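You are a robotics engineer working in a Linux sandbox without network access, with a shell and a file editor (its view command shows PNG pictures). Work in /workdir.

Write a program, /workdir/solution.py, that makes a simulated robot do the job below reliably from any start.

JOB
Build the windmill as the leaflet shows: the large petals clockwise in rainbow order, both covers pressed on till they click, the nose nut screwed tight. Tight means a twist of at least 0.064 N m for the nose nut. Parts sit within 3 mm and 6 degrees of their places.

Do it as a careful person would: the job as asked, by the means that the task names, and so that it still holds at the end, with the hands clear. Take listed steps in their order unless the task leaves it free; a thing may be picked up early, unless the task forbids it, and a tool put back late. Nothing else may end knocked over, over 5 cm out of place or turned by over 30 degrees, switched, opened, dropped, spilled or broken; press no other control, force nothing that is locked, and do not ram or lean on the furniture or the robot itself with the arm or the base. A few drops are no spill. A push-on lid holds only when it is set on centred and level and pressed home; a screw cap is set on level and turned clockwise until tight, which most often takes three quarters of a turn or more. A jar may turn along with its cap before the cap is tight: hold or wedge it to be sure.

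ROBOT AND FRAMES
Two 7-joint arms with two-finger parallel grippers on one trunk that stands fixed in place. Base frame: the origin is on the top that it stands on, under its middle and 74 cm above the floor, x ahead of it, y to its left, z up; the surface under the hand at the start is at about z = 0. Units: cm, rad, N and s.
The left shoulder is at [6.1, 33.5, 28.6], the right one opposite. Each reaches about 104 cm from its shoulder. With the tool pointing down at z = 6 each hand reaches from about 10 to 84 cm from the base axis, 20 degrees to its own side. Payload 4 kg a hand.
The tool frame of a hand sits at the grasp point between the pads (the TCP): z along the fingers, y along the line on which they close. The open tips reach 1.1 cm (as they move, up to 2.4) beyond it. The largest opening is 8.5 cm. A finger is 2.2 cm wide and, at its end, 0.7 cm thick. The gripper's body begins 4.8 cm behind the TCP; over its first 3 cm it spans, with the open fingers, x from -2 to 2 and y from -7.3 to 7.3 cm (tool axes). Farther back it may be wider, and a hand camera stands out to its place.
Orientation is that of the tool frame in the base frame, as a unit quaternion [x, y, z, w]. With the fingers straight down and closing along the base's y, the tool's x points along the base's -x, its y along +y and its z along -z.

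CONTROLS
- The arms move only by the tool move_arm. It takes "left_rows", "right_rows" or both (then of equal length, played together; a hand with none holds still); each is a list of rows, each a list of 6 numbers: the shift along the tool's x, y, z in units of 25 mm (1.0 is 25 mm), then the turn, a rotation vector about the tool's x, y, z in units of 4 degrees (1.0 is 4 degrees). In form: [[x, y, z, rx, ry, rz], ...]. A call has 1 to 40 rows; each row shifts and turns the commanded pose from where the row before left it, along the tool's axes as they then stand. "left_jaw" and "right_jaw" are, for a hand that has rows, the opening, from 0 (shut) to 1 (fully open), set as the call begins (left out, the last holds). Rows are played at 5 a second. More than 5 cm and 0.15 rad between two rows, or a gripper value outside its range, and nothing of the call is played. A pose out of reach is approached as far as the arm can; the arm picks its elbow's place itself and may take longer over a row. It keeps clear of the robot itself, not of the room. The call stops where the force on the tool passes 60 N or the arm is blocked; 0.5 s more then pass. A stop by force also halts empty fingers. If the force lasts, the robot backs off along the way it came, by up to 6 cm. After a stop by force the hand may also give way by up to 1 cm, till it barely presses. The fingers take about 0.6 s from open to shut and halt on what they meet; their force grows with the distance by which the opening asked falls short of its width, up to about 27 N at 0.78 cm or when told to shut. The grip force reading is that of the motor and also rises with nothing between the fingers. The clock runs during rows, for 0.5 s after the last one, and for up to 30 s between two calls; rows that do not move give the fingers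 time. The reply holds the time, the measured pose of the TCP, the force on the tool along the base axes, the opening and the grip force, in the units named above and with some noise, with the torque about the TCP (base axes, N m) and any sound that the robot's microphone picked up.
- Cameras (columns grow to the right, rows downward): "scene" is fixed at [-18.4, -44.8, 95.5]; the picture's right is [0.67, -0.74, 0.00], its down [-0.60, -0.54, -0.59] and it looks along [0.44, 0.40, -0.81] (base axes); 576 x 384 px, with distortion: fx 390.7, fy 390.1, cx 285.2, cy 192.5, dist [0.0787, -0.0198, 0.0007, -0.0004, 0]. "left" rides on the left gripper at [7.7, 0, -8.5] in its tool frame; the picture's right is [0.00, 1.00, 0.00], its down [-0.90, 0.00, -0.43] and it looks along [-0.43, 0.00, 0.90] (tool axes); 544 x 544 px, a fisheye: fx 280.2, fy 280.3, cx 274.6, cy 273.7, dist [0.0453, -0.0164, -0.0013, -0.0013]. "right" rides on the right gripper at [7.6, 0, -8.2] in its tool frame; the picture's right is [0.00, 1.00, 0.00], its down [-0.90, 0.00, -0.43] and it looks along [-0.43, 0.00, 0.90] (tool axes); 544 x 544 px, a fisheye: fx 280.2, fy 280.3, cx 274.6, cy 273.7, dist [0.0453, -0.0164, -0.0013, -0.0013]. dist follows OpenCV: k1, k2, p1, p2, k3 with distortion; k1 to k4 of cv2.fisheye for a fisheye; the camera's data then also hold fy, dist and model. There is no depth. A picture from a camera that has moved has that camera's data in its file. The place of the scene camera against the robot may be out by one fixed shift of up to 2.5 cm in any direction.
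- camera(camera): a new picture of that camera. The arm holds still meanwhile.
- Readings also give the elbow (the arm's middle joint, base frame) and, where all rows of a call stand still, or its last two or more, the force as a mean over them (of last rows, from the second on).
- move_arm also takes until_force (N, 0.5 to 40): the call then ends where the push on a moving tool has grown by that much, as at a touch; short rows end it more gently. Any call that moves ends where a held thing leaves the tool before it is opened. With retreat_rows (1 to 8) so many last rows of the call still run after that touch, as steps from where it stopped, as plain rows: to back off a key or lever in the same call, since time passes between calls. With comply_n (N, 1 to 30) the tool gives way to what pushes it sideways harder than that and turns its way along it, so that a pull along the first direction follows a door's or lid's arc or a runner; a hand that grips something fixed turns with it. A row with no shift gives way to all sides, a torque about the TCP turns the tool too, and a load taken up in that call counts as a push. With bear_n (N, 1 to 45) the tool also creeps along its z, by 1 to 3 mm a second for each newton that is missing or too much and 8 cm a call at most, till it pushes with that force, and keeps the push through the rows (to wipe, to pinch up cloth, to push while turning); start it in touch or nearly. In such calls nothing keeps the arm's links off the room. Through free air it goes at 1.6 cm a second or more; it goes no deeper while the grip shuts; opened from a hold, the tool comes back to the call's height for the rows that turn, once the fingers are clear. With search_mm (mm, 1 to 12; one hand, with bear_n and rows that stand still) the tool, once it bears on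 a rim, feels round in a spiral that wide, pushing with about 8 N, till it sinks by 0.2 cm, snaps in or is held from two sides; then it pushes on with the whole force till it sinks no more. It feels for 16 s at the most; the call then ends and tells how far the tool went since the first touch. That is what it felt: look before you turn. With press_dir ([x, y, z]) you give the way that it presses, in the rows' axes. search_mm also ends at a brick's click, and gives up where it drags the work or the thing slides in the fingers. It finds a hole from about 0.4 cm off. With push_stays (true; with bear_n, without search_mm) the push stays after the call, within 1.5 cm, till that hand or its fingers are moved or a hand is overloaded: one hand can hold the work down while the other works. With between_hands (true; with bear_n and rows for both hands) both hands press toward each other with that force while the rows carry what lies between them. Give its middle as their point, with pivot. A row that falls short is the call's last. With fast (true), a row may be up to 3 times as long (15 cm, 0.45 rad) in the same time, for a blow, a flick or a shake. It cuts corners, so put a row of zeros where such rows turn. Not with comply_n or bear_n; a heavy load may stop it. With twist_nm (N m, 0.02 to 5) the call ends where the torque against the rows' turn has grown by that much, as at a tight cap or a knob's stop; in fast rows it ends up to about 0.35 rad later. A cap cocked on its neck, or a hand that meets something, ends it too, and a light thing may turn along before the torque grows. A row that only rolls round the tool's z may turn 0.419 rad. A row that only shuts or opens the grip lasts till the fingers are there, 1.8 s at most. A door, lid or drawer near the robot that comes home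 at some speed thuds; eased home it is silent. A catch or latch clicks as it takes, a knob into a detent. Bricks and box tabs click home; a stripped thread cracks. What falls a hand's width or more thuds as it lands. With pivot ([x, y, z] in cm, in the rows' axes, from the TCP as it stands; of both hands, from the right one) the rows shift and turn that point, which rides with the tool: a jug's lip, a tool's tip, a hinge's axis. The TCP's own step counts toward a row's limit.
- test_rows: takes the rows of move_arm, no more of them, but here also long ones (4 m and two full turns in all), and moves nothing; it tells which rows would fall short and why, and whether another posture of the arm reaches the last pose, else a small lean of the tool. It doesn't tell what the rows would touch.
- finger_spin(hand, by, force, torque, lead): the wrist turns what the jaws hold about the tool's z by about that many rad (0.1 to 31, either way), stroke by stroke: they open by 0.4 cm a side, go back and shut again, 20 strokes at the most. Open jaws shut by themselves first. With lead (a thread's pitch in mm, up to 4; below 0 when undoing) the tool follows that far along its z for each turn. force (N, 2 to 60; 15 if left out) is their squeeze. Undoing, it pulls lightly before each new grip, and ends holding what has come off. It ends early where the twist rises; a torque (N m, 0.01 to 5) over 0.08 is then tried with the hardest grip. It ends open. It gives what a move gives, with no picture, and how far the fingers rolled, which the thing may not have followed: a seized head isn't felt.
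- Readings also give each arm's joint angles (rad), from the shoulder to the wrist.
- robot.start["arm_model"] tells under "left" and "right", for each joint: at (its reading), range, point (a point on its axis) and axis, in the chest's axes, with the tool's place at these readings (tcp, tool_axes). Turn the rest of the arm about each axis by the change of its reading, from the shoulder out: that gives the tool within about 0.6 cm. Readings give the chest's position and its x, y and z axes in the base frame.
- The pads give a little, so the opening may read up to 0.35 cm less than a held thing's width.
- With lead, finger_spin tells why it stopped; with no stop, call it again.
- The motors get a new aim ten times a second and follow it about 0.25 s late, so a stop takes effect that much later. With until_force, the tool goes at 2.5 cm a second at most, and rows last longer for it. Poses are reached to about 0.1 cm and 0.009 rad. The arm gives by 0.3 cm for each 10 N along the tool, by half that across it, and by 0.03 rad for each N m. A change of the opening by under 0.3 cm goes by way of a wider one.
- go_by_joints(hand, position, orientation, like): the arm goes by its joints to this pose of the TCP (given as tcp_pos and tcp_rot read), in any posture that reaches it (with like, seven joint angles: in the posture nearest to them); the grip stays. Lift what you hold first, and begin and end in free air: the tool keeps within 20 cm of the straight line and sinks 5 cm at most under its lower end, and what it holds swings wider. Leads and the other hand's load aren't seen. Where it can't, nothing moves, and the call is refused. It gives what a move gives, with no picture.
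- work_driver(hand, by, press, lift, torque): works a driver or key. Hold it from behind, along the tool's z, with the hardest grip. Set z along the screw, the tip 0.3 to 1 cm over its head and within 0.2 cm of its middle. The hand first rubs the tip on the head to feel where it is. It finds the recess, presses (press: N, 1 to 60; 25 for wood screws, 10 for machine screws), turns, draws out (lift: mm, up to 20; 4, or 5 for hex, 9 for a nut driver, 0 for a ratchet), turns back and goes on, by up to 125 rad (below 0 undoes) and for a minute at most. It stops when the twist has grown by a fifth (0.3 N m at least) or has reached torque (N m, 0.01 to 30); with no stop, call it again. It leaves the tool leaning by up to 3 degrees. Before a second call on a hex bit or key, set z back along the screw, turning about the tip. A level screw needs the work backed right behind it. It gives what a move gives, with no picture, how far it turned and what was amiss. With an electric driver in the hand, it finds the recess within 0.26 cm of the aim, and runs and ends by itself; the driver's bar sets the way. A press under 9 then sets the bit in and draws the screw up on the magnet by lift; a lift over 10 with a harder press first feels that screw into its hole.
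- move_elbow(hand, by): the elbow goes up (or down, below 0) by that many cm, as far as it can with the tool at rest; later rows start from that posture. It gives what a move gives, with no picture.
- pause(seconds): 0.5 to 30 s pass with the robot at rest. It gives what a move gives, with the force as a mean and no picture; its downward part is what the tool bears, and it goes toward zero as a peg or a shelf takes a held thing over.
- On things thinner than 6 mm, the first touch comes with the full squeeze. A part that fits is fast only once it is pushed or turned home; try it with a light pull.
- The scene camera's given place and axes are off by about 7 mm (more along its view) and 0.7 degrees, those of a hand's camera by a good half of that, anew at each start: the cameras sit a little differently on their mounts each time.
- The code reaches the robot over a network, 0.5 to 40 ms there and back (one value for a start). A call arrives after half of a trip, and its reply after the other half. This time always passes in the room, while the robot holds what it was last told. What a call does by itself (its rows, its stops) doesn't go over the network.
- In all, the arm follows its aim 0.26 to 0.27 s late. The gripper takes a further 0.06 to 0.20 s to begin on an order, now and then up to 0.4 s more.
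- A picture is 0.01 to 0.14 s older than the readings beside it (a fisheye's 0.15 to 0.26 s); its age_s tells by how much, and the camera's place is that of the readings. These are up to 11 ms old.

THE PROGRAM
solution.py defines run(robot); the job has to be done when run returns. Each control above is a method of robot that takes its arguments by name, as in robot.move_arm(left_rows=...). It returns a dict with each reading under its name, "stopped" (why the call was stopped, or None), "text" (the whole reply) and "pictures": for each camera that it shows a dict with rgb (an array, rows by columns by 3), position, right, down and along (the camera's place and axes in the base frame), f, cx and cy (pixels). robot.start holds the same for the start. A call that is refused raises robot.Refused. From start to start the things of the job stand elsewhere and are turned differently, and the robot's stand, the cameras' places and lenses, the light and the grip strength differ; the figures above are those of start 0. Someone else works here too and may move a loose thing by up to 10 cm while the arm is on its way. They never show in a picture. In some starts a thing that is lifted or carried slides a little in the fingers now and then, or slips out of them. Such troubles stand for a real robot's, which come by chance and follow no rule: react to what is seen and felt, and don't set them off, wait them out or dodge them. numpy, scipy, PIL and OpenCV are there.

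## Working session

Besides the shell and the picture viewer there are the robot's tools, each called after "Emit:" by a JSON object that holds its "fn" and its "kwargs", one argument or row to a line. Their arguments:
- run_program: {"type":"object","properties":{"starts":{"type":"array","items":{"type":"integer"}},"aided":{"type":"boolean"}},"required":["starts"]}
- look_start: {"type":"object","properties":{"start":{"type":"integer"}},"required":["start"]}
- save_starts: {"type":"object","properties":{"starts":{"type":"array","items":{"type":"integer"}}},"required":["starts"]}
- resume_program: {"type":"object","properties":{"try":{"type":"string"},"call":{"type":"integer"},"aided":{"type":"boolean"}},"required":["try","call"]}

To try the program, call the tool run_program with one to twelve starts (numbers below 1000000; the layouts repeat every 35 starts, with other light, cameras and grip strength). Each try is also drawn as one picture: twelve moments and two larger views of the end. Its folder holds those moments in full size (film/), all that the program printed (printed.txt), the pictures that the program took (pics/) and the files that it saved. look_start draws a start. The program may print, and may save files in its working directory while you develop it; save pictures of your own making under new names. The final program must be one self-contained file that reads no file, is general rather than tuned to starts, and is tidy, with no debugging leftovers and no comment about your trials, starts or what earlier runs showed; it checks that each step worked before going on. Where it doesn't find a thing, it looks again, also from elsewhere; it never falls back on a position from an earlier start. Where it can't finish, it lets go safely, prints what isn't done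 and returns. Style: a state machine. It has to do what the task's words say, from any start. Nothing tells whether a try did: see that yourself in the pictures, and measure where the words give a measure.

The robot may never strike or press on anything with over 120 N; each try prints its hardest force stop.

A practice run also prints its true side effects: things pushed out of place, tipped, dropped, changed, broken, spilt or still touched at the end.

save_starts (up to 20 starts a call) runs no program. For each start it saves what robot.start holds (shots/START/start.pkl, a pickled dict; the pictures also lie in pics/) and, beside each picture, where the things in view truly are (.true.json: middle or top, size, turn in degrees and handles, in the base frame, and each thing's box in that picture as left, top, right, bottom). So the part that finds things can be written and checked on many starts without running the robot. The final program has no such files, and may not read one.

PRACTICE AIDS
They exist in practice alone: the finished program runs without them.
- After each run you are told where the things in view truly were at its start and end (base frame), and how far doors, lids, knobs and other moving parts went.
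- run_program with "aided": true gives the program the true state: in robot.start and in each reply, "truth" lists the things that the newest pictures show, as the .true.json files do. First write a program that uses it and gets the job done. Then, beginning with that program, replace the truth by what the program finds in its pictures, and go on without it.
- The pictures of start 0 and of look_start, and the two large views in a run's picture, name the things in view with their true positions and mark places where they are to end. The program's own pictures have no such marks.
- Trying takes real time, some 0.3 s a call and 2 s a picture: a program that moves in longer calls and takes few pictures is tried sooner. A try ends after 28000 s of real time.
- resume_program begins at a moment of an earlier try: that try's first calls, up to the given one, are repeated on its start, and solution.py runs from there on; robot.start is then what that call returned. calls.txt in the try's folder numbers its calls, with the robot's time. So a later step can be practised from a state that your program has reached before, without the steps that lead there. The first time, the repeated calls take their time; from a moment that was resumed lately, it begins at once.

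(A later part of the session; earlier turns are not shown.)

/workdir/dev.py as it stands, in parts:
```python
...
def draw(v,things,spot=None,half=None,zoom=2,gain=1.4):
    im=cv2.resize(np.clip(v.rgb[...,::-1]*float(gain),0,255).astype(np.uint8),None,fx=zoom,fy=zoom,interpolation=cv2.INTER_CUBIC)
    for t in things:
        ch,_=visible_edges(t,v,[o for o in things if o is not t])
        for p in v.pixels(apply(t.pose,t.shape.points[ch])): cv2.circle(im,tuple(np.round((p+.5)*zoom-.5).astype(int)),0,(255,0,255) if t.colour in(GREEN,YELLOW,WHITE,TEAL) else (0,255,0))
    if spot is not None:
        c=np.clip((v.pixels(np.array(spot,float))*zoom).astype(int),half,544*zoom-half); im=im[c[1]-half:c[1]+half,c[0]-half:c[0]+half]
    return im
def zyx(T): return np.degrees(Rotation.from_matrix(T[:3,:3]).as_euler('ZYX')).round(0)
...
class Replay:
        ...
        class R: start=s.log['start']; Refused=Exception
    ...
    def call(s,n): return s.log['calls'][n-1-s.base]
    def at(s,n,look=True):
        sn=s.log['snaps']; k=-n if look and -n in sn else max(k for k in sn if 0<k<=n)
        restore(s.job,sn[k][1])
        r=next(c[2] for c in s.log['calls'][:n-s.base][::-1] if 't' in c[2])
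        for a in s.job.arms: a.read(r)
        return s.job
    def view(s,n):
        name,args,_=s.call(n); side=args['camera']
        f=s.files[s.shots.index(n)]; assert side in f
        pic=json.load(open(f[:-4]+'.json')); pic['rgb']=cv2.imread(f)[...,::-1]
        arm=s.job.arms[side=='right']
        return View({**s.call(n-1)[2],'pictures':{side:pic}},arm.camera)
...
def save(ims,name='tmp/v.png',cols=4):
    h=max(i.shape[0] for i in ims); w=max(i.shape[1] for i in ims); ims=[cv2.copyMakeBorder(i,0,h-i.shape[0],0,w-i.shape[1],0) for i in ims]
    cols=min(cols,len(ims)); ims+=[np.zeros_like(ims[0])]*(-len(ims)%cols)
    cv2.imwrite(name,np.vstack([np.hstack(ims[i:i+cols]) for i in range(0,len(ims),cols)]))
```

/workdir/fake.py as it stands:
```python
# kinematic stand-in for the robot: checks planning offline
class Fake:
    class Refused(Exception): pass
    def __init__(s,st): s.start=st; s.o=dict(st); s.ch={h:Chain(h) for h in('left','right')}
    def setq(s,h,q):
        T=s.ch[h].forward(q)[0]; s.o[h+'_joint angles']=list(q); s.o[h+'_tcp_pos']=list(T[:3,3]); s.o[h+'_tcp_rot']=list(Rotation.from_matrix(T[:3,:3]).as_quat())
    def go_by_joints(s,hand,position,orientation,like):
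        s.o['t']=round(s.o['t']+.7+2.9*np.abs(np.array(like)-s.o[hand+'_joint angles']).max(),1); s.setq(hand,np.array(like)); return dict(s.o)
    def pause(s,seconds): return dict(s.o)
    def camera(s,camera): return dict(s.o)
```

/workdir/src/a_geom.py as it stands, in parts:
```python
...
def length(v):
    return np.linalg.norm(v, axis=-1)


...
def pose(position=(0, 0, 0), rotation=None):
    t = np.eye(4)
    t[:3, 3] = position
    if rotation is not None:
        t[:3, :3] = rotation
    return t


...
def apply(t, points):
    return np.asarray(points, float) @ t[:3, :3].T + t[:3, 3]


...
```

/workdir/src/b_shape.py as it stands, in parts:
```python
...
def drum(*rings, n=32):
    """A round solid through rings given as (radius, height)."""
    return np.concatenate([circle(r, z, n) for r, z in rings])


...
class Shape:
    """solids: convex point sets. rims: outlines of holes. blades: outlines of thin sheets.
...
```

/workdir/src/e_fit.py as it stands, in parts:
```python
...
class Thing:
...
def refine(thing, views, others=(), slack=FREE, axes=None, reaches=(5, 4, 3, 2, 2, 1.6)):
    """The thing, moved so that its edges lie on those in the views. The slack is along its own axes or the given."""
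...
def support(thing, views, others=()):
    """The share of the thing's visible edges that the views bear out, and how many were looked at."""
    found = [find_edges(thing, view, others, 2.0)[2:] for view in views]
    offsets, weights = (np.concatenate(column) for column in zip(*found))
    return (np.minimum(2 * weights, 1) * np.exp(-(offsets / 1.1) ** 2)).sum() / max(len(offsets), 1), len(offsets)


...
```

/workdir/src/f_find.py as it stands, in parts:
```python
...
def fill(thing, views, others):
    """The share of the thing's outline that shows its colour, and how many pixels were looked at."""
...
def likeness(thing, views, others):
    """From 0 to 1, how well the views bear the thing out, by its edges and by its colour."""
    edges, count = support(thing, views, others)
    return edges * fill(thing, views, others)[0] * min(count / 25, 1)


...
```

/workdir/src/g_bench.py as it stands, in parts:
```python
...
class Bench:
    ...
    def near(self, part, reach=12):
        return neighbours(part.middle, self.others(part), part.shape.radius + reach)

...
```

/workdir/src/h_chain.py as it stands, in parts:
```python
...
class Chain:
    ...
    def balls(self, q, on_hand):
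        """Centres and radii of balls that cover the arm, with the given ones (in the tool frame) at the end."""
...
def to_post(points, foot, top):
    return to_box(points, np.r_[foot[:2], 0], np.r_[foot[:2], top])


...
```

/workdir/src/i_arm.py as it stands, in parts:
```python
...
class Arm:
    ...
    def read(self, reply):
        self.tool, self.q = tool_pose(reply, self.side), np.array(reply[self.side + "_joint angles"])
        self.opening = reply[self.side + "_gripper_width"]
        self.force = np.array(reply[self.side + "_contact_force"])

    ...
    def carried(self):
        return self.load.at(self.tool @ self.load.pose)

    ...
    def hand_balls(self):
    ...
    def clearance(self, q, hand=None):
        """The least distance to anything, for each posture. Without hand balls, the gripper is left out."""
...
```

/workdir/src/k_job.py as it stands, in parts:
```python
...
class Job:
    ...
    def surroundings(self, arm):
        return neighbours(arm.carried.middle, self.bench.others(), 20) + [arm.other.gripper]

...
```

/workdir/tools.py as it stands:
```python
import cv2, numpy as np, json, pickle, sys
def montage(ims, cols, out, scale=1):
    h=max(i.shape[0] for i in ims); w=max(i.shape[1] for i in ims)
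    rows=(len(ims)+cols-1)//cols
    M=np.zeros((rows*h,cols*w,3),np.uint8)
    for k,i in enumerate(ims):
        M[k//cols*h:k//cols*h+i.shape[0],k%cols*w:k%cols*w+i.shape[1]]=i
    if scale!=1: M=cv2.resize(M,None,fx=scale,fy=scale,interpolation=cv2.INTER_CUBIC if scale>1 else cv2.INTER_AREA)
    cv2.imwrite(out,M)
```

View /workdir/runs/014_start0/film.png

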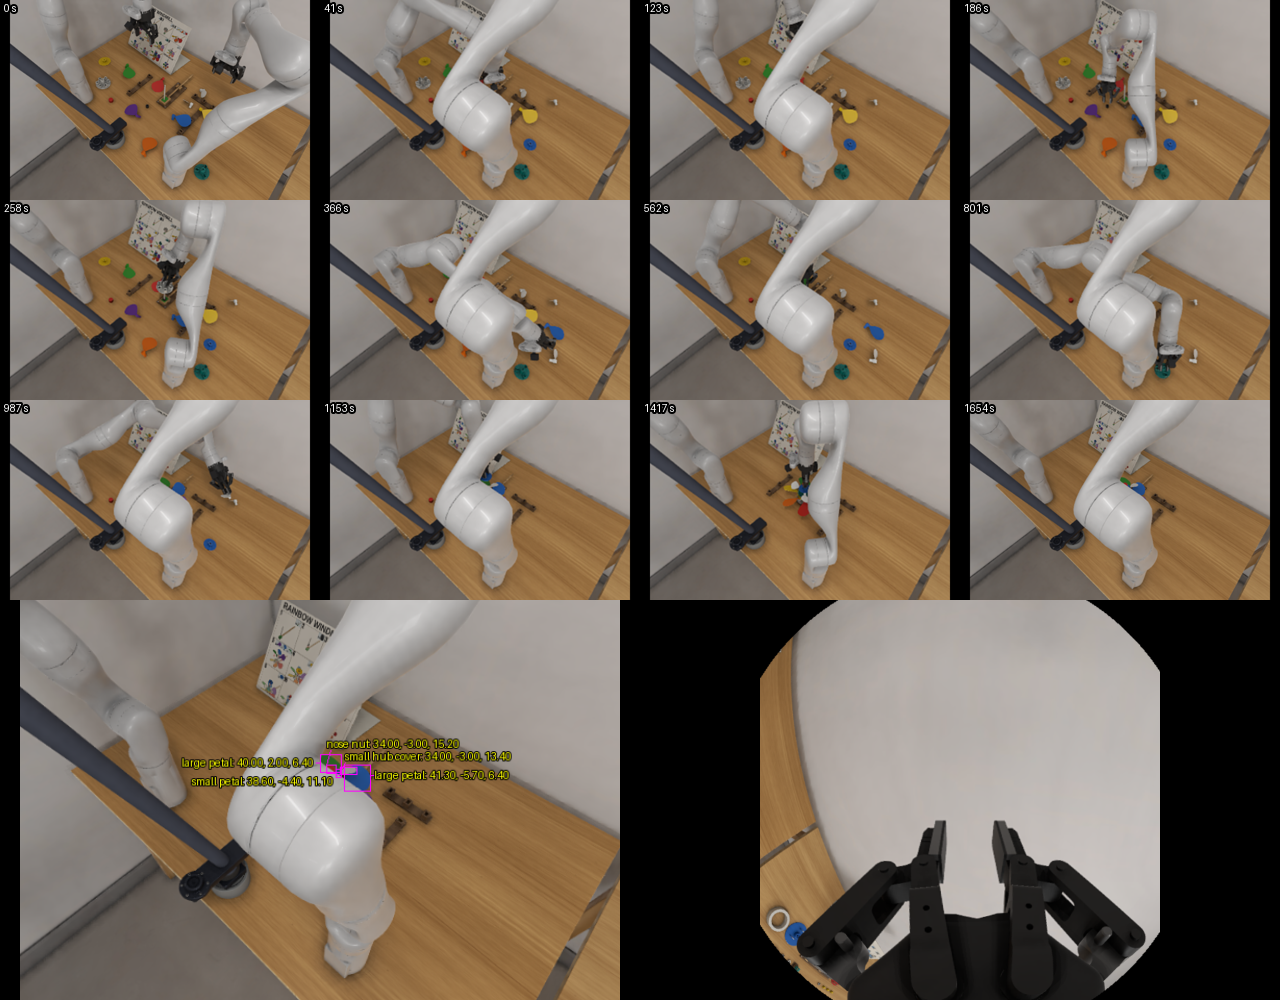

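```bash
cd /workdir && grep -n -A75 "PLAN nose nut" runs/014_start1/notes.txt | cut -c1-250 | head -90; cat runs/014_start1/printed.txt | tail -5
```

```text
215:[702 1230] PLAN nose nut  right cost 1.7 w 2.6 dir [-0. -0. 1.] [ 47. -34. 1.]
216-[710 1244] confirm 0.52 324 [-0.02 -0.04 0. 0. 0. 0.02]
217-[716 1250] shut 2.59 of 2.6
218-[720 1254] hold [0.45 0.04 0. ] True 2.59
219-[728 1267] find_hold 2 0.45 [-0.23 0.02 0.25 -0.03 0.03 -0.01]
220-[728 1267] INSERT
221-[733 1275] hold [0.53 0.02 0. ] False 2.59
222-[735 1278] gate 0.98 [0. 0.] STOP6 [ 0.09 -0.02 0.76 0. -0. -0. ]
223-[740 1283] gate 0.98 [0. 0.] STOP6 [ 0.1 -0.01 0.76 0. -0. -0. ]
224-[745 1287] gate 0.98 [0.14 0. ] None [ 0.1 -0.11 0.74 0. -0. -0. ]
225-[746 1288] down [ 0.13 -0.09 0.75 0. -0. -0. ] [-0.9 -0.6 0.6] 
226-[746 1288] TIGHTEN
227-[747 1314] spin 5.061 the grip shut on nothing [ 0.122 -0.034 17.83 ] 
228-[749 1337] spin 3.142 the grip shut on nothing [-0.598 0.286 17.74 ] thud
229-[751 1340] spin 0.0 the jaws are shut, and hold nothing [ 0.022 -0.004 17.74 ] thud
230-[753 1343] spin 0.0 the jaws are shut, and hold nothing [ 0.022 -0.004 17.74 ] thud
231-[755 1346] spin 0.0 the jaws are shut, and hold nothing [ 0.022 -0.004 17.74 ] thud
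232-[757 1348] spin 0.0 the jaws are shut, and hold nothing [ 0.032 0.006 17.74 ] thud
233-[760 1352] spin 0.0 the jaws are shut, and hold nothing [ 0.002 -0.004 17.73 ] thud
234-[762 1354] spin 0.0 the jaws are shut, and hold nothing [ 0.002 -0.004 17.73 ] thud
235-[764 1357] spin 0.0 the jaws are shut, and hold nothing [ 0.012 -0.004 17.73 ] thud
236-[766 1360] spin 0.0 the jaws are shut, and hold nothing [ 0.012 0.016 17.73 ] thud
237-[768 1363] spin 0.0 the jaws are shut, and hold nothing [ 0.002 0.006 17.73 ] thud
238-[770 1366] spin 0.0 the jaws are shut, and hold nothing [ 0.012 0.006 17.72 ] thud
239-[771 1366] TROUBLE it does not get tight
240-[771 1366] RECOVER
241-[773 1369] SEARCH
242-[783 1387] in seat? [0. 0. 0. 0. 0. 0. 0. 0.]
243-[783 1387] SEARCH
244-[823 1473] in seat? [0. 0. 0. 0. 0. 0. 0. 0.]
245-[823 1473] TROUBLE it is not in sight
246-[823 1473] RECOVER
247-[825 1481] SEARCH
248-[862 1555] in seat? [0. 0. 0. 0. 0. 0. 0. 0.]
249-[862 1555] TROUBLE it is not in sight
250-[862 1555] RECOVER
251-[862 1555] SEARCH
252-[901 1638] in seat? [0. 0. 0. 0. 0. 0. 0. 0.]
253-[901 1638] TROUBLE it is not in sight
254-[901 1638] RECOVER
255-[901 1638] SEARCH
256-[939 1718] in seat? [0. 0. 0. 0. 0. 0. 0. 0.]
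257-[939 1718] found nose nut [ 38.06 -11.937 1.465] 2.64
258-[939 1718] TROUBLE there is no way to pick it up
259-[939 1718] RECOVER
260-[939 1718] SEARCH
261-[950 1747] in seat? [0. 0. 0. 0. 0. 0. 0. 0.]
262-[950 1747] SEARCH
263-[986 1815] in seat? [0. 0. 0. 0. 0. 0. 0. 0.]
264-[986 1815] TROUBLE it is not in sight
265-[986 1815] RECOVER
266-[986 1815] stop
267-[986 1815] real 1674 cpu 243
nose nut: it is not in sight
nose nut: it is not in sight
nose nut: it is not in sight
nose nut: there is no way to pick it up
nose nut: it is not in sight
```

```bash
cd /workdir && for s in 4 8; do echo == $s; grep -A22 "PLAN nose nut" runs/014_start$s/notes.txt | cut -c1-200 | tail -24; done
```

```text
== 4
[739 1360] PLAN nose nut  left cost 1.3 w 2.6 dir [-0. -0. 1.] [ 37. -19. 1.]
[746 1371] confirm 0.70 338 [-0.08 0.07 0. 0. -0. -0.02]
[752 1378] shut 2.5 of 2.6
[756 1382] hold [0.54 0.07 0. ] False 2.5
[756 1382] INSERT
[760 1389] hold [0.71 0.09 0. ] False 2.5
[765 1394] gate 0.98 [0. 0.] None [ 0.05 0.03 0.51 -0. 0. 0. ]
[766 1395] down [ 0.08 0.03 0.31 -0. 0. -0. ] [-0.5 -0.1 0.3] 
[766 1395] TIGHTEN
[767 1442] spin 9.006 None [ 0.045 0.005 17.03 ] 
[772 1481] spin 9.006 None [-0.025 -0.095 16.81 ] 
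[775 1528] spin 9.006 None [ 0.035 -0.005 16.57 ] 
[780 1576] spin 9.006 None [ 0.165 0.045 16.7 ] 
[785 1602] spin 1.1 the twist at the wrist rose to the torque asked for [-0.155 0.055 16.78 ] 
[790 1617] spin 0.017 the twist at the wrist rose to the torque asked for [-0.045 -0.105 16.77 ] 
[794 1622] seated? nose nut 0.65 168 [-0.09 -0.08 0.08] [-0. 0.04 0.01]
[794 1622] INSPECT
[803 1639] seated? nose nut 0.58 536 [ 0.04 -0.04 -0.12] [-0.03 -0. 0.01]
[803 1639] FINISH
[803 1639] RECOVER
[804 1644] real 1612 cpu 200
== 8
--
[698 1246] PLAN nose nut  right cost 3.0 w 2.6 dir [-0. -0. 1.] [ 32. -35. 1.]
[706 1260] confirm 0.59 335 [ 0.03 -0.01 0. 0. 0. -0.03]
[712 1266] shut 2.52 of 2.6
[716 1270] hold [0.4 0.01 0. ] False 2.52
[724 1286] find_hold 2 0.36 [-0.17 0.01 0.22 0.01 -0.04 0. ]
[724 1286] INSERT
[729 1295] hold [0.62 0. 0. ] False 2.52
[734 1300] gate 0.98 [0. 0.] STOP6 [ 0.09 0.08 0.81 0. -0.01 -0. ]
[737 1304] gate 0.98 [0. 0.] STOP6 [0.08 0.07 0.8 0. 0.01 0.01]
[739 1306] gate 0.98 [0.14 0. ] STOP5 [ 0.01 0.15 0.8 -0. -0. -0. ]
[744 1311] gate 0.98 [-0.07 0.12] STOP6 [-0.17 -0.1 0.8 -0. -0. -0. ]
[749 1316] gate 0.98 [-0.07 -0.12] None [ 0.16 -0.08 0.48 -0. 0. 0. ]
[750 1318] down [ 0.1 -0.13 0.18 -0. 0. -0. ] [-0.7 -0.3 0.5] 
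[750 1318] TIGHTEN
[751 1355] spin 9.006 None [-0.036 0.02 17.26 ] 
[753 1403] spin 9.006 None [-0.066 0.09 17.21 ] 
[755 1451] spin 9.006 None [ 0.024 -0.01 17.11 ] 
[760 1500] spin 9.006 None [-0.046 0.04 17.08 ] 
[762 1516] spin 1.222 the twist at the wrist rose to the torque asked for [ 0.054 -0. 17.23 ] 
[764 1528] spin 0.035 the twist at the wrist rose to the torque asked for [-0.026 0.04 17.24 ] 
[768 1532] seated? nose nut 0.66 163 [-0.08 -0.06 0.36] [ 0.06 0.04 -0.03]
[768 1532] INSPECT
[777 1550] seated? nose nut 0.58 543 [-0.03 0. -0.11] [-0.01 -0.01 0.01]
```

```bash
cd /workdir && cut -c1-170 runs/014_start1/notes.txt | head -214 | grep -v "INSERT$" | sed 's/^\[\([0-9]*\) [0-9]*\]/\1/'
```

```text
0 SURVEY
34 PLAN collar  right cost 3.7 w 1.8 dir [ 0.41 -0. 0.91] [29. 5. 1.]
42 confirm 0.67 116 [-0. 0.03 -0. -0. -0. -0.12]
45 shut 1.79 of 1.8
49 hold [0.59 0.04 0.04] False 1.79
53 hold [0.86 0. 0. ] False 1.79
56 gate 12.68 [0. 0.] None [-0.03 0.02 12.23 -0. -0. 0. ]
58 gate 11.64 [0. 0.] None [-0. -0.07 11.23 0.01 0.01 0. ]
60 down [ 0.03 -0.02 0.05 -0. -0. 0. ] [0.6 0.1 1.1] 
64 seated? collar 0.83 28 [ 0.02 -0.04 -0.01] [ 0. 0. -0.]
64 PLAN large hub  right cost 1.0 w 2.2 dir [ 0.41 -0. 0.91] [25. 37. 2.]
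72 confirm 0.78 1383 [-0.01 -0. 0. -0. -0. -0. ]
78 shut 2.1 of 2.2
82 hold [0.69 0.03 0.01] False 2.1
86 hold [0.71 0.01 0. ] False 2.1
91 gate 11.28 [0. 0.] None [ 0. -0. 10.76 0. -0. -0.01]
95 gate 10.24 [0. 0.] None [ 0.07 0.04 9.73 0.01 -0. 0. ]
97 down [ 0.02 -0.06 -0.04 -0. 0. -0. ] [0.5 0.5 1. ] 
101 hub 0.84 0.007 [0 0 0 0 0 0]
101 seated? large hub 0.85 621 [ 0.05 -0.03 0.12] [ 0. -0. -0.]
101 PLAN blue petal clearing right cost 3.1 w 1.17 dir [-0. -0. 1.] [ 30. -19. 1.]
110 confirm 0.78 230 [-0. 0.02 0.02 -0. 0. -0. ]
116 shut 1.2 of 1.17
120 hold [0.84 0.07 0.02] False 1.2
120 LAY_DOWN
124 rest True [ 0.03 0. 0.02 0. 0.01 -0. ]
129 PLAN small petal 1 clearing left cost 4.0 w 0.2 dir [-0.54 0.74 -0.41] [25. -6. 1.]
139 confirm 0.62 56 [ 0. 0.04 -0.01 0. -0. -0. ]
144 shut 0.13 of 0.2
148 hold hidden True
148 LAY_DOWN
151 rest True [ 0.02 0.11 -0.01 -0. 0. 0. ]
157 PLAN small petal 2 clearing left cost 7.5 w 1.56 dir [0. 0.41 0.91] [ 49. -19. 2.]
166 confirm 0.91 347 [-0.02 0.01 0.02 0. -0. -0. ]
170 shut 1.6 of 1.56
174 hold [0.87 0.03 0. ] False 1.6
174 LAY_DOWN
178 rest True [-0.01 -0.05 -0.12 -0. 0.01 0. ]
184 PLAN red petal  left cost 3.4 w 1.17 dir [ 0.21 -0. 0.98] [45. 3. 1.]
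193 confirm 0.76 168 [-0.02 0.02 0.02 -0. -0. -0.01]
198 shut 1.19 of 1.17
202 hold [0.79 0.04 0.01] False 1.19
208 hold hidden True
208 hub 0.8 0.0 [0 0 0 0 0 0]
210 gate 1.71 [0. 0.] None [-0. -0.01 1.3 0. 0. -0. ]
211 down [ 0.04 0.03 -0.05 0.01 0. -0. ] [-1.1 -0.2 3. ] 
215 hub 0.74 -0.001 [1. 0. 0. 0. 0. 0.]
215 seated? red petal 0.87 84 [-0. -0.05 -0.02] [ 0.01 0.1 -0.01]
215 PLAN orange petal  left cost 6.5 w 1.56 dir [-0. -0.74 0.67] [ 26. -41. 1.]
222 confirm 0.92 484 [ 0.05 0.03 -0.02 0. -0. -0. ]
228 shut 1.6 of 1.56
232 hold [0.55 0.07 0.01] False 1.6
236 hold [0.78 0.16 0.04] False 1.6
236 hub 0.59 -0.008 [0.8 0. 0. 0. 0. 0.1]
241 gate 1.71 [0. 0.] None [-0.08 -0.04 1.27 -0. -0. 0. ]
242 down [ 0.04 -0.06 -0.05 0. 0. 0. ] [ 0. -0.7 1.4] 
246 hub 0.64 -0.01 [1.6 0.1 0. 0. 0. 0.2]
246 seated? orange petal 0.93 209 [-0.04 -0.08 -0.03] [-0.01 0.07 -0.01]
246 PLAN yellow petal  left cost 6.4 w 1.56 dir [-0. -0.59 0.81] [ 10. -12. 1.]
254 confirm 0.94 490 [-0.01 -0.03 0.03 -0. -0. -0. ]
258 shut 1.59 of 1.56
262 hold [0.85 0.03 0.01] False 1.59
267 hold [0.84 0.01 0. ] False 1.59
267 hub 0.63 0.008 [1. 0.1 0. 0. 0. 0. ]
272 gate 1.71 [0. 0.] None [-0.02 0.01 1.19 -0. 0.01 0. ]
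273 down [-0.07 0.01 -0.01 -0. -0. 0. ] [ 0.4 -0.1 0.4] 
277 hub 0.65 0.006 [2.3 0. 0. 0. 0. 0. ]
277 seated? yellow petal 0.90 213 [ 0.02 0.01 -0.01] [-0.01 0.06 -0.01]
277 PLAN green petal  left cost 4.7 w 1.17 dir [ 0.21 -0. 0.98] [46. 29. 1.]
285 confirm 0.93 430 [ 0.02 -0.09 0.06 -0.02 0.01 0.01]
289 shut 1.22 of 1.17
293 hold [0.88 0.03 0. ] False 1.22
298 hold [0.86 0.05 0.05] False 1.22
298 hub 0.55 -0.005 [2.1 0. 0. 0. 0. 0. ]
300 gate 1.71 [0. 0.] None [ 0.07 0.05 1.18 0. -0. -0. ]
301 down [-0.02 -0.03 -0.06 0.01 0. -0. ] [-0.7 0.6 3.3] 
305 hub 0.55 0.01 [3.4 0. 0. 0. 0. 0. ]
305 seated? green petal 0.91 219 [0.01 0.01 0.1 ] [-0. 0.06 -0.01]
305 PLAN blue petal  right cost 4.6 w 1.17 dir [ 0.21 -0. 0.98] [ 41. -44. 1.]
315 confirm 0.81 190 [-0.01 0.01 0.1 -0.01 -0.01 0.01]
321 shut 1.2 of 1.17
325 hold [0.82 0.02 0.01] False 1.2
329 hold hidden True
329 hub 0.69 0.005 [3.8 0. 0. 0. 0. 0. ]
332 gate 1.71 [0. 0.] None [ 0.03 -0.04 1.2 -0. 0. -0. ]
333 down [-0.03 0.05 0.09 0.01 0. 0. ] [-0.2 0.1 0.9] 
337 hub 0.69 0.023 [4.9 0. 0. 0. 0. 0. ]
337 seated? blue petal 0.82 83 [ 0.02 -0.07 -0.09] [-0.03 0.07 -0.02]
337 PLAN purple petal  right cost 6.3 w 1.17 dir [ 0.21 -0. 0.98] [12. 13. 1.]
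345 confirm 0.86 289 [ 0.01 -0.02 0.1 0. 0. -0. ]
349 shut 1.21 of 1.17
353 hold [0.9 0.04 0.01] False 1.21
358 hold hidden True
358 hub 0.67 -0.0 [4.8 0. 0. 0. 0. 0. ]
360 gate 1.71 [0. 0.] None [-0.06 -0.02 1.25 0. 0. -0. ]
361 down [-0. 0.07 -0.04 -0. 0.01 0. ] [0.5 0.3 0.4] 
365 hub 0.56 0.019 [5.8 0. 0. 0. 0. 0. ]
365 seated? purple petal 0.92 74 [-0. -0.11 -0.21] [-0.03 0.02 -0.01]
365 INSPECT
376 hub 0.55 0.0 [5.5 0. 0. 0. 0. 0.1]
376 seated? red petal 0.87 614 [-0.05 0.01 0.01] [-0.01 0.04 -0. ]
376 seated? orange petal 0.82 594 [-0.03 0.07 0.03] [-0.01 0.04 -0.01]
376 seated? yellow petal 0.83 654 [0.03 0.09 0.02] [-0.02 0.05 -0.01]
376 seated? green petal 0.85 609 [0.09 0.05 0.02] [-0.01 0.04 -0.01]
376 seated? blue petal 0.84 598 [ 0.06 -0.02 0.05] [-0.01 0.05 -0.01]
376 seated? purple petal 0.84 603 [-0. -0.03 0.03] [-0.01 0.05 -0.01]
376 PLAN large cover  left cost 3.2 w 2.36 dir [ 0.41 -0. 0.91] [39. 46. 1.]
386 confirm 0.91 502 [-0.01 0.04 -0. -0. -0. -0.01]
392 shut 2.37 of 2.36
396 hold [0.83 0.07 0.03] False 2.37
400 hold [0.76 0.05 0.02] False 2.37
402 gate 7.75 [0. 0.] None [-0.01 0.01 7.19 0. 0. 0. ]
404 gate 6.71 [0. 0.] None [ 0.04 0.07 6.35 -0. -0. 0.01]
406 ! move_arm ['heard: snap', "STOP8"]
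406 down [ 0.01 0.04 0.01 -0. 0. -0. ] [-0.4 0. -0.4] snap
406 PRESS
411 PLAN small hub  right cost 0.5 w 2.2 dir [-0. -0. 1.] [ 32. -56. 2.]
421 confirm 0.71 1212 [-0.02 0.01 -0. -0. -0. 0. ]
427 shut 2.19 of 2.2
431 hold [0.56 0.02 0.01] False 2.19
435 hold [0.56 0.01 0.01] False 2.19
439 gate 6.22 [0. 0.] None [-0.02 0. 5.78 -0.01 -0. -0. ]
442 gate 5.18 [0. 0.] None [-0.01 0.02 4.68 0.01 -0.01 0. ]
444 down [ 0.01 -0.05 0.01 -0. -0. -0. ] [ 0.4 -1. 0.7] 
448 hub 0.69 0.003 [0 0 0]
448 seated? small hub 0.70 596 [-0. 0.11 -0.07] [-0.01 -0.01 -0. ]
448 PLAN small petal 1  left cost 13.0 w 0.2 dir [ 0.09 0.87 -0.48] [26. 22. 1.]
458 confirm 0.72 230 [ 0.07 0.02 0.05 -0. -0.01 0.01]
463 shut 0.18 of 0.2
466 TROUBLE it has slipped out of the fingers
466 RECOVER
466 SEARCH
467 ! go_by_joints ['stopped (left hand): the held thing left the tool; the commanded pose is now the measured one']
467 TROUBLE the left arm was stopped: stopped (left hand): the held thing left the tool; the commanded pose is now the measured one
467 RECOVER
467 SEARCH
502 in seat? [0.04 0. 0.01]
502 found small petal 1 [30.88 26.128 1.443] 1.41
502 PLAN small petal 1  right cost 18.9 w 1.2 dir [ 0. 0.99 -0.1 ] [31. 26. 1.]
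509 confirm 0.72 336 [-0.03 -0.04 -0.02 -0.01 -0. 0. ]
512 shut 1.18 of 1.2
516 hold [0.32 0.05 0. ] False 1.18
521 refused left [ 0.099 -1.136 -1.534 2.262 -0.126 1.22 1.487] [ 0. -1.791 -0.82 1.815 0.283 1.864 1.723]
522 refused left [ 0.106 -1.232 -1.398 2.035 0.188 1.578 1.29 ] [ 0. -1.791 -0.82 1.815 0.283 1.864 1.723]
523 refused left [ 0.164 -1.176 -1.482 1.92 0.326 1.854 1.038] [ 0. -1.791 -0.82 1.815 0.283 1.864 1.723]
526 find_hold 2 0.42 [-0.03 -0.01 -0.06 0.01 0.01 0.01]
526 HAND_OVER
537 find_hold 2 0.43 [ 0. -0.01 0.02 0. -0.01 -0. ]
541 shut 1.26 of 1.17
546 hold [0.83 0.04 0.01] False 1.26
551 hold [0.69 0.01 0. ] False 1.26
551 hub 0.69 -0.002 [0 0 0]
553 gate 1.71 [0. 0.] None [-0.01 0.02 1.32 0. -0. -0. ]
554 down [-0.02 -0.01 0.05 0. -0. 0. ] [-0.8 0.5 -0.3] 
558 hub 0.67 0.002 [1. 0. 0.]
558 seated? small petal 1 0.87 94 [0.01 0. 0.2 ] [0.01 0.05 0. ]
558 PLAN small petal 2  right cost 13.1 w 0.2 dir [ 0.52 0.75 -0.41] [ 50. -53. 1.]
568 confirm 0.62 173 [ 0.04 0.04 -0. 0.02 -0.01 0.01]
572 shut 0.16 of 0.2
576 hold hidden True
576 HAND_OVER
585 find_hold 2 0.88 [-0.05 -0.02 0.11 -0. 0.01 0. ]
590 shut 1.23 of 1.17
595 hold [0.88 0.02 0.01] False 1.23
601 hold [0.9 0.02 0.01] False 1.23
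601 hub 0.68 0.047 [1. 0. 0.9]
604 gate 1.71 [0. 0.] None [ 0.01 -0.02 1.31 -0. 0. 0. ]
605 down [ 0.03 -0.02 -0.04 -0. 0. 0. ] [0.2 1.2 0.1] 
609 hub 0.67 -0.021 [1.9 0.9 1. ]
609 seated? small petal 2 0.93 157 [0.1 0.05 0.21] [-0. 0.04 0.01]
609 PLAN small petal 3  left cost 13.1 w 0.2 dir [ 0.52 0.75 -0.41] [ 61. -27. 1.]
617 confirm 0.36 156 [-0.03 -0.06 -0.01 0.01 0. 0.01]
621 shut 0.14 of 0.2
625 hold hidden True
625 HAND_OVER
635 find_hold 2 0.92 [-0.02 0.01 0.04 -0. -0. 0.01]
641 shut 1.24 of 1.17
646 hold [0.9 0.03 0.01] False 1.24
652 hold [0.84 0. 0. ] False 1.24
652 hub 0.73 -0.02 [2. 1.9 1.9]
657 gate 1.71 [0. 0.] None [-0.05 -0.01 1.16 -0.01 0. 0. ]
658 down [-0.02 -0.04 0.05 -0. -0. -0. ] [-0.8 1. 2. ] 
662 hub 0.66 -0.028 [2.8 2.8 2.8]
662 seated? small petal 3 0.88 157 [ 0.02 -0.05 0.16] [0.03 0.05 0. ]
662 INSPECT
671 hub 0.59 0.003 [2.7 2.7 2.7]
671 seated? small petal 1 0.88 419 [-0.09 -0.01 0.06] [0.03 0.05 0. ]
671 seated? small petal 2 0.89 423 [-0.02 0.04 0.05] [ 0.03 0.04 -0. ]
671 seated? small petal 3 0.88 410 [ 0. -0.04 0.06] [ 0.03 0.05 -0. ]
671 PLAN small cover  right cost 1.5 w 2.36 dir [ 0.21 -0. 0.98] [ 57. -43. 1.]
678 confirm 0.82 473 [ 0.02 0.02 -0. 0. 0. 0. ]
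682 shut 2.3 of 2.36
686 hold [0.61 0.01 0.01] False 2.3
690 hold [0.66 0.03 0.01] False 2.3
692 gate 2.68 [0. 0.] None [ 0.02 0.04 2.24 0. 0. -0. ]
694 gate 1.64 [0. 0.] None [-0.09 -0. 1.18 -0. 0.01 0. ]
695 down [ 0.03 0.04 0.45 0. 0. -0.01] [ 0.7 -0.4 0.3] 
695 PRESS
698 ! move_arm ['heard: snap', "STOP7"]
698 press 10 15.62 [-0.1 0.2 0.5] snap
```

```bash
cd /workdir && cat > summ.py <<'E'
import sys,re,glob
def odd(l):
    w=l.split()[2:]
    if not w: return False
    k=w[0]
    if k in('TROUBLE','refused','found','stop','real','Traceback','in','LAY_DOWN','CRACK','X'): return k!='in' and k!='LAY_DOWN'
    if k=='!': return 'heard: snap' not in l
    if k=='gate': return 'STOP' in l
    if k=='press': return not l.rstrip().endswith('snap') or float(w[1])>10
    if k=='rest': return 'False' in l
    if k=='confirm': return float(w[1])<.45
    if k=='find_hold': v=[float(x) for x in re.findall(r'-?\d+\.\d*',l.split(']',1)[1])]; return v[0]<.45 or max(map(abs,v[1:]))>.15
    if k=='hub': return w[1]=='not' or float(w[1])<.42 or abs(float(w[2]))>.08
    if k=='seated?': v=[float(x) for x in re.findall(r'-?\d+\.\d*',l.split(']',1)[1])]; return v[0]<.5 or max(map(abs,v[1:3]))>.25 or v[3]>.4
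    if k=='spin': return 'twist' not in l and 'None' not in l
    if k=='PLAN': return float(l.split('cost')[1].split()[0])>17
    return False
for f in sys.argv[1:]:
    for d in sorted(glob.glob(f'/workdir/runs/{f}*'),key=lambda d:(d.split('start')[0],int(d.split('start')[1]))):
        print('==',d.split('/')[-1]); part='';last=None
        for l in open(d+'/notes.txt'):
            l=l.rstrip()
            if ' PLAN ' in l: part=' '.join(l.split('PLAN ')[1].split('cost')[0].split())
            try: o=odd(l)
            except Exception: o=True
            if o:
                key=re.sub(r'[\d.]+','',l)
                if key==last and ' ! ' in l: continue
                last=key
                print(re.sub(r'^\[(\d+) \d+\]',r'\1',l)[:150 if 'Traceback' not in l else 2000],'<%s>'%part if part and 'real' not in l else ''); part=''
E
python3 summ.py 014_start0 014_start4 014_start8
```

```text
== 014_start0
45 TROUBLE something is no longer where it was <collar left>
58 found small petal 1 [ 41.574 -13.536 1.424] 1.41 
200 hub 0.68 -0.09 [0 0 0 0 0 0] <red petal left>
478 refused left [ 1.026 0.97 -0.129 0.641 -0.649 0.702 1.808] [ 0.844 0.995 -0.064 1.045 -1.18 0.831 -0.365] <small petal 1 left>
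480 refused left [ 0.831 0.995 -0.094 1.051 -1.159 0.815 -0.363] [ 0.662 1.02 0. 1.449 -1.711 0.96 -2.537] 
605 refused left [ 0.747 0.887 -0.038 1.599 -1.972 0.524 -2.615] [ 0.92 0.289 0.053 1.421 -0.19 1.191 -0.721] <small petal 3 right>
605 refused left [ 0.747 0.887 -0.038 1.599 -1.972 0.524 -2.615] [ 0.833 0.588 0.008 1.51 -1.081 0.858 -1.668] 
675 ! move_arm ['right hand out of reach, approached as far as the arm can: row 6 (row 6: the arm would meet the other arm; short by 1.4 cm and 0.0 ra <nose nut right>
686 TROUBLE the fingers met something on their way in 
701 found nose nut [14.277 20.074 0.9 ] 0.0 
708 ! move_arm ['right hand out of reach, approached as far as the arm can: row 5 (row 5: the arm would meet the other arm; short by 1.5 cm and 0.0 ra <nose nut right>
719 TROUBLE the fingers met something on their way in 
734 found nose nut [14.292 20.075 0.9 ] 0.0 
741 ! move_arm ['right hand out of reach, approached as far as the arm can: row 6 (row 6: the arm would meet the other arm; short by 1.4 cm and 0.0 ra <nose nut right>
752 TROUBLE the fingers met something on their way in 
767 found nose nut [14.29 20.066 0.9 ] 0.0 
767 PLAN nose nut  right cost 19.5 w 2.6 dir [ 0.41 -0. 0.91] [14. 20. 1.] <nose nut right>
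793 PLAN nose nut  right cost 19.4 w 2.6 dir [-0. -0. 1.] [14. 18. 1.] <nose nut right>
851 real 1592 cpu 205 
== 014_start4
181 found purple petal [ 58.798 -18.964 1.109] 0.68 <purple petal clearing left>
323 refused left [1.496 0.606 0.068 2.157 1.965 0.531 1.503] [1.022 0.099 0.171 1.96 1.08 0.869 0.614] <blue petal left>
346 TROUBLE something is no longer where it was <purple petal left>
359 found small petal 1 [ 44.263 -22.129 1.413] 1.41 
422 ! go_by_joints ['heard: thud', 'stopped (left hand): the held thing left the tool; the commanded pose is now the measured one'] <large cover left>
422 TROUBLE it has slipped out of the fingers 
432 found large cover [36.132 47.098 0.75 ] 0.0 
505 gate 5.18 [0. 0.] STOP4 [ 0.02 0.03 5.14 0. -0. -0. ] <small hub left>
543 find_hold 2 0.74 [-0.05 -0.01 0.18 0.03 0.03 0. ] <small petal 1 right>
732 press 10 16.15 [-1.2 -0.2 2.5] <small cover left>
735 press 18 15.48 [-0.1 -0.2 1.1] snap 
804 real 1612 cpu 200 
== 014_start8
81 TROUBLE something is no longer where it was <large hub right>
96 found large hub [14.454 40.218 2.025] 0.0 
177 refused right [1.176 0.794 0.113 0.897 0.138 1.548 1.841] [ 1.005 1.184 0.01 0.615 -0.684 1.419 0.46 ] <small petal 1 clearing right>
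234 hub 0.69 0.082 [0 0 0 0 0 0] <red petal left>
585 find_hold 2 0.87 [-0.04 -0.01 0.26 0.01 0.04 0.01] <small petal 2 right>
724 find_hold 2 0.36 [-0.17 0.01 0.22 0.01 -0.04 0. ] <nose nut right>
734 gate 0.98 [0. 0.] STOP6 [ 0.09 0.08 0.81 0. -0.01 -0. ] 
737 gate 0.98 [0. 0.] STOP6 [0.08 0.07 0.8 0. 0.01 0.01] 
739 gate 0.98 [0.14 0. ] STOP5 [ 0.01 0.15 0.8 -0. -0. -0. ] 
744 gate 0.98 [-0.07 0.12] STOP6 [-0.17 -0.1 0.8 -0. -0. -0. ] 
778 real 1503 cpu 193 
```

```bash
cd /workdir && cat > tmp/t3.py <<'E'
exec(open('/workdir/dev.py').read())
ims=[]
for run,ns in (('014_start1',(719,728,734)),('014_start8',(715,724,730))):
    rp=Replay(run)
    for n in [k for k in rp.shots if ns[0]<=k<=ns[2]]:
        job=rp.at(n); v=rp.view(n); a=job.arm
        if a.load is None: continue
        print(run,n,v.camera.side,likeness(a.carried,[v],job.surroundings(a)+[a.gripper]),support(a.carried,[v],[a.gripper]),fill(a.carried,[v],[a.gripper]))
        ims.append(draw(v,[a.carried],a.carried.middle,200,5,1.3))
save(ims,cols=3)
E
python3 tmp/t3.py
```

```text
014_start1 720 right 0.4298830249527657 (np.float64(0.4523195085097994), 106) (np.float64(0.9503968253968254), np.int64(3024))
014_start1 725 left 0.02380606056086491 (np.float64(0.02380606056086491), 42) (np.float64(1.0), np.int64(1))
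014_start1 733 right 0.5201522932147351 (np.float64(0.5201522932147351), 111) (np.float64(0.9986291980808774), np.int64(2918))
014_start8 716 right 0.39499316262608286 (np.float64(0.420400098472529), 100) (np.float64(0.9395648670427075), np.int64(2482))
014_start8 721 left 0.08879545531437988 (np.float64(0.08879545531437988), 45) (np.float64(1.0), np.int64(10))
014_start8 729 right 0.6175069062598412 (np.float64(0.6213792321770225), 105) (np.float64(0.9904761904761905), np.int64(2415))
```

View /workdir/tmp/v.png

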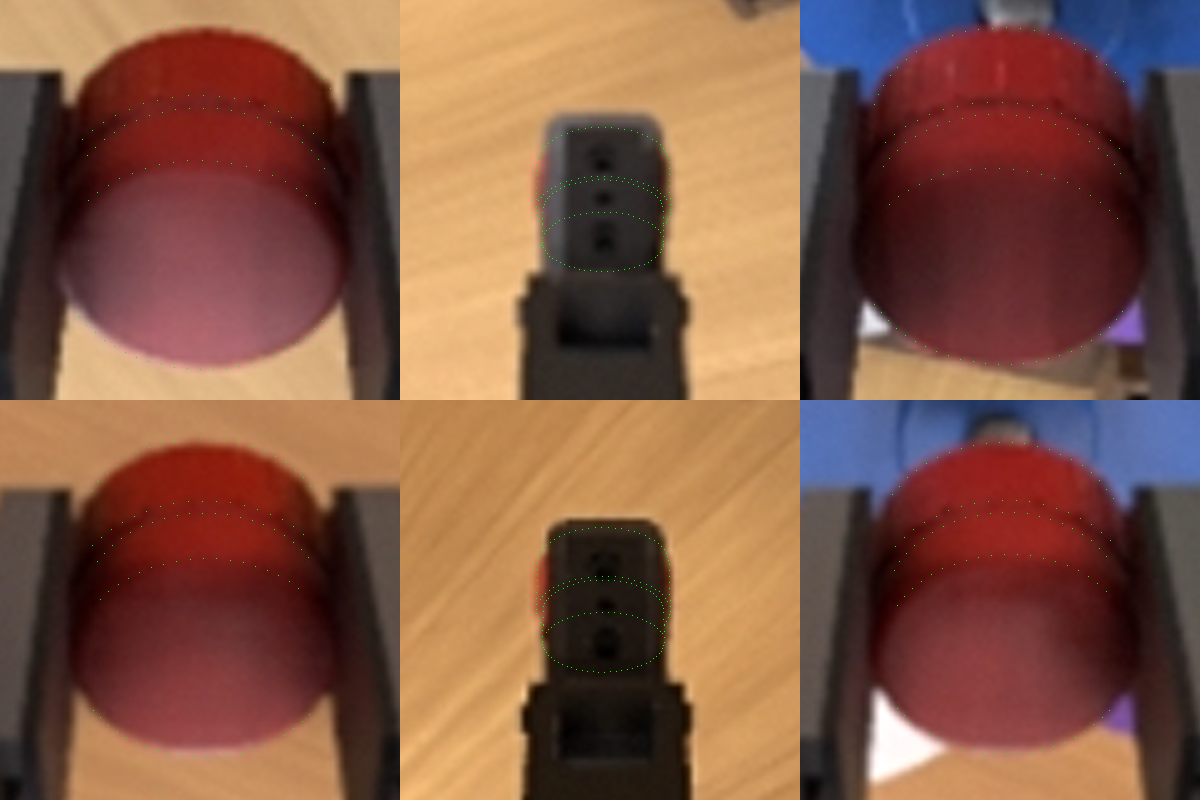

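```bash
cd /workdir && cat > tmp/t4.py <<'E'
exec(open('/workdir/dev.py').read())
rp=Replay('014_start0')
for n in (674,675,678,679,686,708,711,719,741,752,777,782,802,807):
    job=rp.at(n); L,R=job.arms; c=rp.call(n)
    cen,rr=R.chain.balls(R.q,R.hand_balls()); 
    dpost=to_post(cen,L.chain.shoulder,30)-rr
    th,tr=L.chain.balls(L.q,L.hand_balls()); ap=cdist(cen,th)-tr-rr[:,None]
    print(n,c[0],R.tool[:3,3].round(1),zyx(R.tool),'q',R.q.round(2),'post',dpost.min().round(1),dpost.argmin(),'arm',ap.min().round(1),np.unravel_index(ap.argmin(),ap.shape),'clr',R.clearance(R.q).round(1),[l[-60:] for l in c[2]['text'].split('\n') if 'meet' in l], 'op',R.opening)
print(L.q)
E
python3 tmp/t4.py; grep -c . runs/014_start0/calls.txt; sed -n 675p runs/014_start0/calls.txt | cut -c1-400
```

```text
674 camera [14.3 20.  28.6] [123.  -0. 180.] q [ 1.42  0.56  0.    1.16 -0.    1.42  0.73] post 8.8 19 arm 2.9 (np.int64(19), np.int64(0)) clr 6.2 [] op 3.44
675 move_arm [14.4 20.  22.3] [123.  -0. 180.] q [ 1.43  0.6   0.02  1.29 -0.01  1.25  0.74] post 5.3 19 arm 4.5 (np.int64(22), np.int64(0)) clr 5.8 ['e arm would meet the other arm; short by 1.4 cm and 0.0 rad)'] op 3.44
678 move_arm [14.4 20.  22.3] [123.  -0. 180.] q [ 1.43  0.6   0.02  1.29 -0.01  1.25  0.74] post 5.3 19 arm 4.5 (np.int64(22), np.int64(0)) clr 5.8 ['e arm would meet the other arm; short by 1.5 cm and 0.0 rad)'] op 3.44
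679 move_arm [14.4 20.  22.3] [123.  -0. 180.] q [ 1.43  0.6   0.02  1.29 -0.01  1.25  0.74] post 5.3 19 arm 4.5 (np.int64(22), np.int64(0)) clr 5.8 ['e arm would meet the other arm; short by 0.4 cm and 0.0 rad)'] op 3.44
686 move_arm [14.4 20.  22.3] [123.  -0. 180.] q [ 1.43  0.6   0.02  1.29 -0.01  1.25  0.74] post 5.3 19 arm 4.5 (np.int64(22), np.int64(0)) clr 5.8 ['e arm would meet the other arm; short by 0.3 cm and 0.0 rad)'] op 3.44
708 move_arm [14.2 20.  22.6] [ 121.    0. -180.] q [ 1.39  0.61 -0.04  1.28  0.02  1.26  0.69] post 5.3 19 arm 4.2 (np.int64(22), np.int64(0)) clr 6.3 ['e arm would meet the other arm; short by 1.5 cm and 0.0 rad)'] op 3.5
711 move_arm [14.2 20.  22.6] [ 121.    0. -180.] q [ 1.39  0.61 -0.04  1.28  0.02  1.26  0.69] post 5.3 19 arm 4.2 (np.int64(22), np.int64(0)) clr 6.3 ['e arm would meet the other arm; short by 1.4 cm and 0.0 rad)'] op 3.5
719 move_arm [14.2 20.  22.5] [ 121.    0. -180.] q [ 1.39  0.61 -0.04  1.28  0.02  1.26  0.69] post 5.3 19 arm 4.2 (np.int64(22), np.int64(0)) clr 6.2 ['e arm would meet the other arm; short by 0.4 cm and 0.0 rad)'] op 3.5
741 move_arm [14.3 20.  22.4] [120.   0. 180.] q [ 1.4   0.6  -0.03  1.29  0.02  1.25  0.66] post 5.5 19 arm 4.4 (np.int64(22), np.int64(0)) clr 6.3 ['e arm would meet the other arm; short by 1.4 cm and 0.0 rad)'] op 3.52
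752 move_arm [14.3 20.  22.4] [120.   0. 180.] q [ 1.4   0.6  -0.03  1.29  0.02  1.25  0.66] post 5.5 19 arm 4.4 (np.int64(22), np.int64(0)) clr 6.3 ['e arm would meet the other arm; short by 0.5 cm and 0.0 rad)'] op 3.52
777 move_arm [15.1 19.2  4.5] [ 136.  -24. -180.] q [ 1.16  0.77 -0.02  1.77 -0.74  0.57  1.82] post 10.9 19 arm 20.3 (np.int64(21), np.int64(0)) clr 5.7 [] op 3.49
782 move_arm [14.7 19.7  2.7] [136. -24. 179.] q [ 1.16  0.81 -0.03  1.77 -0.79  0.53  1.88] post 10.4 19 arm 21.2 (np.int64(21), np.int64(0)) clr 5.5 [] op 2.56
802 move_arm [13.9 18.   4.4] [ 178.    0. -180.] q [ 1.4   0.79 -0.03  1.59  0.04  0.76  1.66] post 9.7 21 arm 9.1 (np.int64(9), np.int64(0)) clr 5.3 [] op 3.57
807 move_arm [13.8 18.1  2.6] [178.  -0. 180.] q [ 1.39  0.83 -0.04  1.6   0.04  0.72  1.66] post 9.7 21 arm 9.9 (np.int64(9), np.int64(0)) clr 5.4 [] op 2.61
[-0.052 -0.298 -0.009  0.998 -0.052  1.203 -2.47 ]
851
675 1191.7 s move_arm
```

```bash
cd /workdir && cat > tmp/t5.py <<'E'
exec(open('/workdir/dev.py').read())
data=[]
for run,insp in (('014_start0',(841,850)),('014_start4',(794,803)),('014_start8',(768,777))):
    rp=Replay(run)
    ns=[k for k in rp.shots if insp[0]<=k<=insp[1]]
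    job=rp.at(ns[-1]); nut=job.bench.parts[-1]
    data.append(('seat',nut.pose.copy(),[rp.view(n) for n in ns],job.bench.near(nut)))
for run,n2 in (('014_start0',(799,801)),('014_start4',(743,746)),('014_start8',(703,706)),('014_start1',(707,710))):
    rp=Replay(run); ns=[k for k in rp.shots if n2[0]<=k<=n2[1]]
    job=rp.at(ns[-1]); nut=job.bench.parts[-1]
    data.append(('table',nut.pose.copy(),[rp.view(n) for n in ns],job.bench.near(nut)))
for run,n in (('014_start0',811),('014_start4',756),('014_start8',716),('014_start1',720)):
    rp=Replay(run); job=rp.at(n); a=job.arm
    data.append(('hand',a.carried.pose.copy(),[rp.view(n)],[]))
ims=[]
for k,T,vs,o in data:
    for v in vs[-2:] if k=='seat' else vs[-1:]:
        d=length(v.eye-T[:3,3]); z=int(d/2.3)
        ims.append(draw(v,[],apply(T,[0,0,.9]),150,z,1.4))
save(ims,cols=5)
def score(p,show=False):
    r1,h1,r2,r3,h=p
    S=Shape([drum((r1,0),(r1,h1)),drum((r2,h1),(r3,h))]); out=[]
    for k,T,vs,o in data:
        t=Thing('n',S,RED,T)
        f=refine(t,vs,o,np.array([.1,.1,.01,1e-4,1e-4,1e-4]) if k!='hand' else np.array([.05,.03,.03,1e-4,1e-4,1e-4]))
        out.append(support(f,vs,o)[0])
        if show:
            g=refine(f,vs,o,np.array([.6,.6,.6,1e-3,1e-3,1e-3])); print(k,len(vs),round(out[-1],2),(f.pose-T)[:3,3].round(2),(g.pose-T)[:3,3].round(2))
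    return np.mean(out)
p=np.array([1.3,1.1,1.17,1.17,1.8]); best=score(p,True); print(best)
for st in (.06,.03,.03,.015):
    for i in range(4):
        for sg in (1,-1):
            while True:
                q=p.copy(); q[i]+=sg*st; s=score(q)
                if s>best: p,best=q,s
                else: break
    print(p,best)
score(p,True)
E
time python3 tmp/t5.py
```

```text
seat 4 0.57 [ 0.02 -0.   -0.02] [ 0.01  0.01 -0.09]
seat 4 0.51 [-0.01 -0.02 -0.02] [ 0.01 -0.01 -0.12]
seat 4 0.53 [-0.02  0.02 -0.01] [-0.01  0.02 -0.11]
table 1 0.69 [-0.07 -0.01 -0.  ] [-0.04 -0.01 -0.07]
table 2 0.72 [-0.08  0.07  0.  ] [-0.1   0.07  0.04]
table 2 0.62 [-0.01 -0.03  0.  ] [ 0.01 -0.02  0.05]
table 2 0.54 [-0.01 -0.03  0.  ] [0.01 0.01 0.1 ]
hand 1 0.56 [ 0.04  0.01 -0.01] [ 0.17  0.01 -0.19]
hand 1 0.57 [0.06 0.04 0.01] [ 0.19  0.12 -0.2 ]
hand 1 0.42 [-0.   -0.   -0.01] [-0.23 -0.12 -0.33]
hand 1 0.48 [-0.01 -0.03  0.  ] [-0.08 -0.2  -0.23]
0.5650930653561009
[1.3  1.04 1.17 1.11 1.8 ] 0.6120217681366004
[1.3  1.04 1.17 1.11 1.8 ] 0.6120217681366004
[1.3  1.04 1.17 1.11 1.8 ] 0.6120217681366004
[1.3   1.04  1.17  1.125 1.8  ] 0.6168292650762676
seat 4 0.56 [ 0.02  0.01 -0.01] [ 0.01  0.02 -0.06]
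seat 4 0.52 [ 0.01 -0.02 -0.02] [ 0.04 -0.01 -0.11]
seat 4 0.55 [-0.01  0.03 -0.01] [-0.    0.03 -0.06]
table 1 0.68 [-0.02 -0.01  0.  ] [-0.05 -0.01  0.06]
table 2 0.7 [-0.03  0.08  0.  ] [-0.1   0.07  0.15]
table 2 0.63 [-0.   -0.03  0.  ] [0.05 0.01 0.13]
table 2 0.52 [-0.01 -0.04  0.  ] [0.05 0.07 0.24]
hand 1 0.7 [0.06 0.01 0.01] [ 0.1   0.01 -0.05]
hand 1 0.76 [0.07 0.07 0.01] [ 0.14  0.1  -0.08]
hand 1 0.49 [-0.02 -0.01  0.  ] [-0.16 -0.08 -0.18]
hand 1 0.68 [-0.01 -0.03  0.01] [-0.06 -0.12 -0.11]
real	1m2.015s
user	0m43.418s
sys	0m23.994s
```

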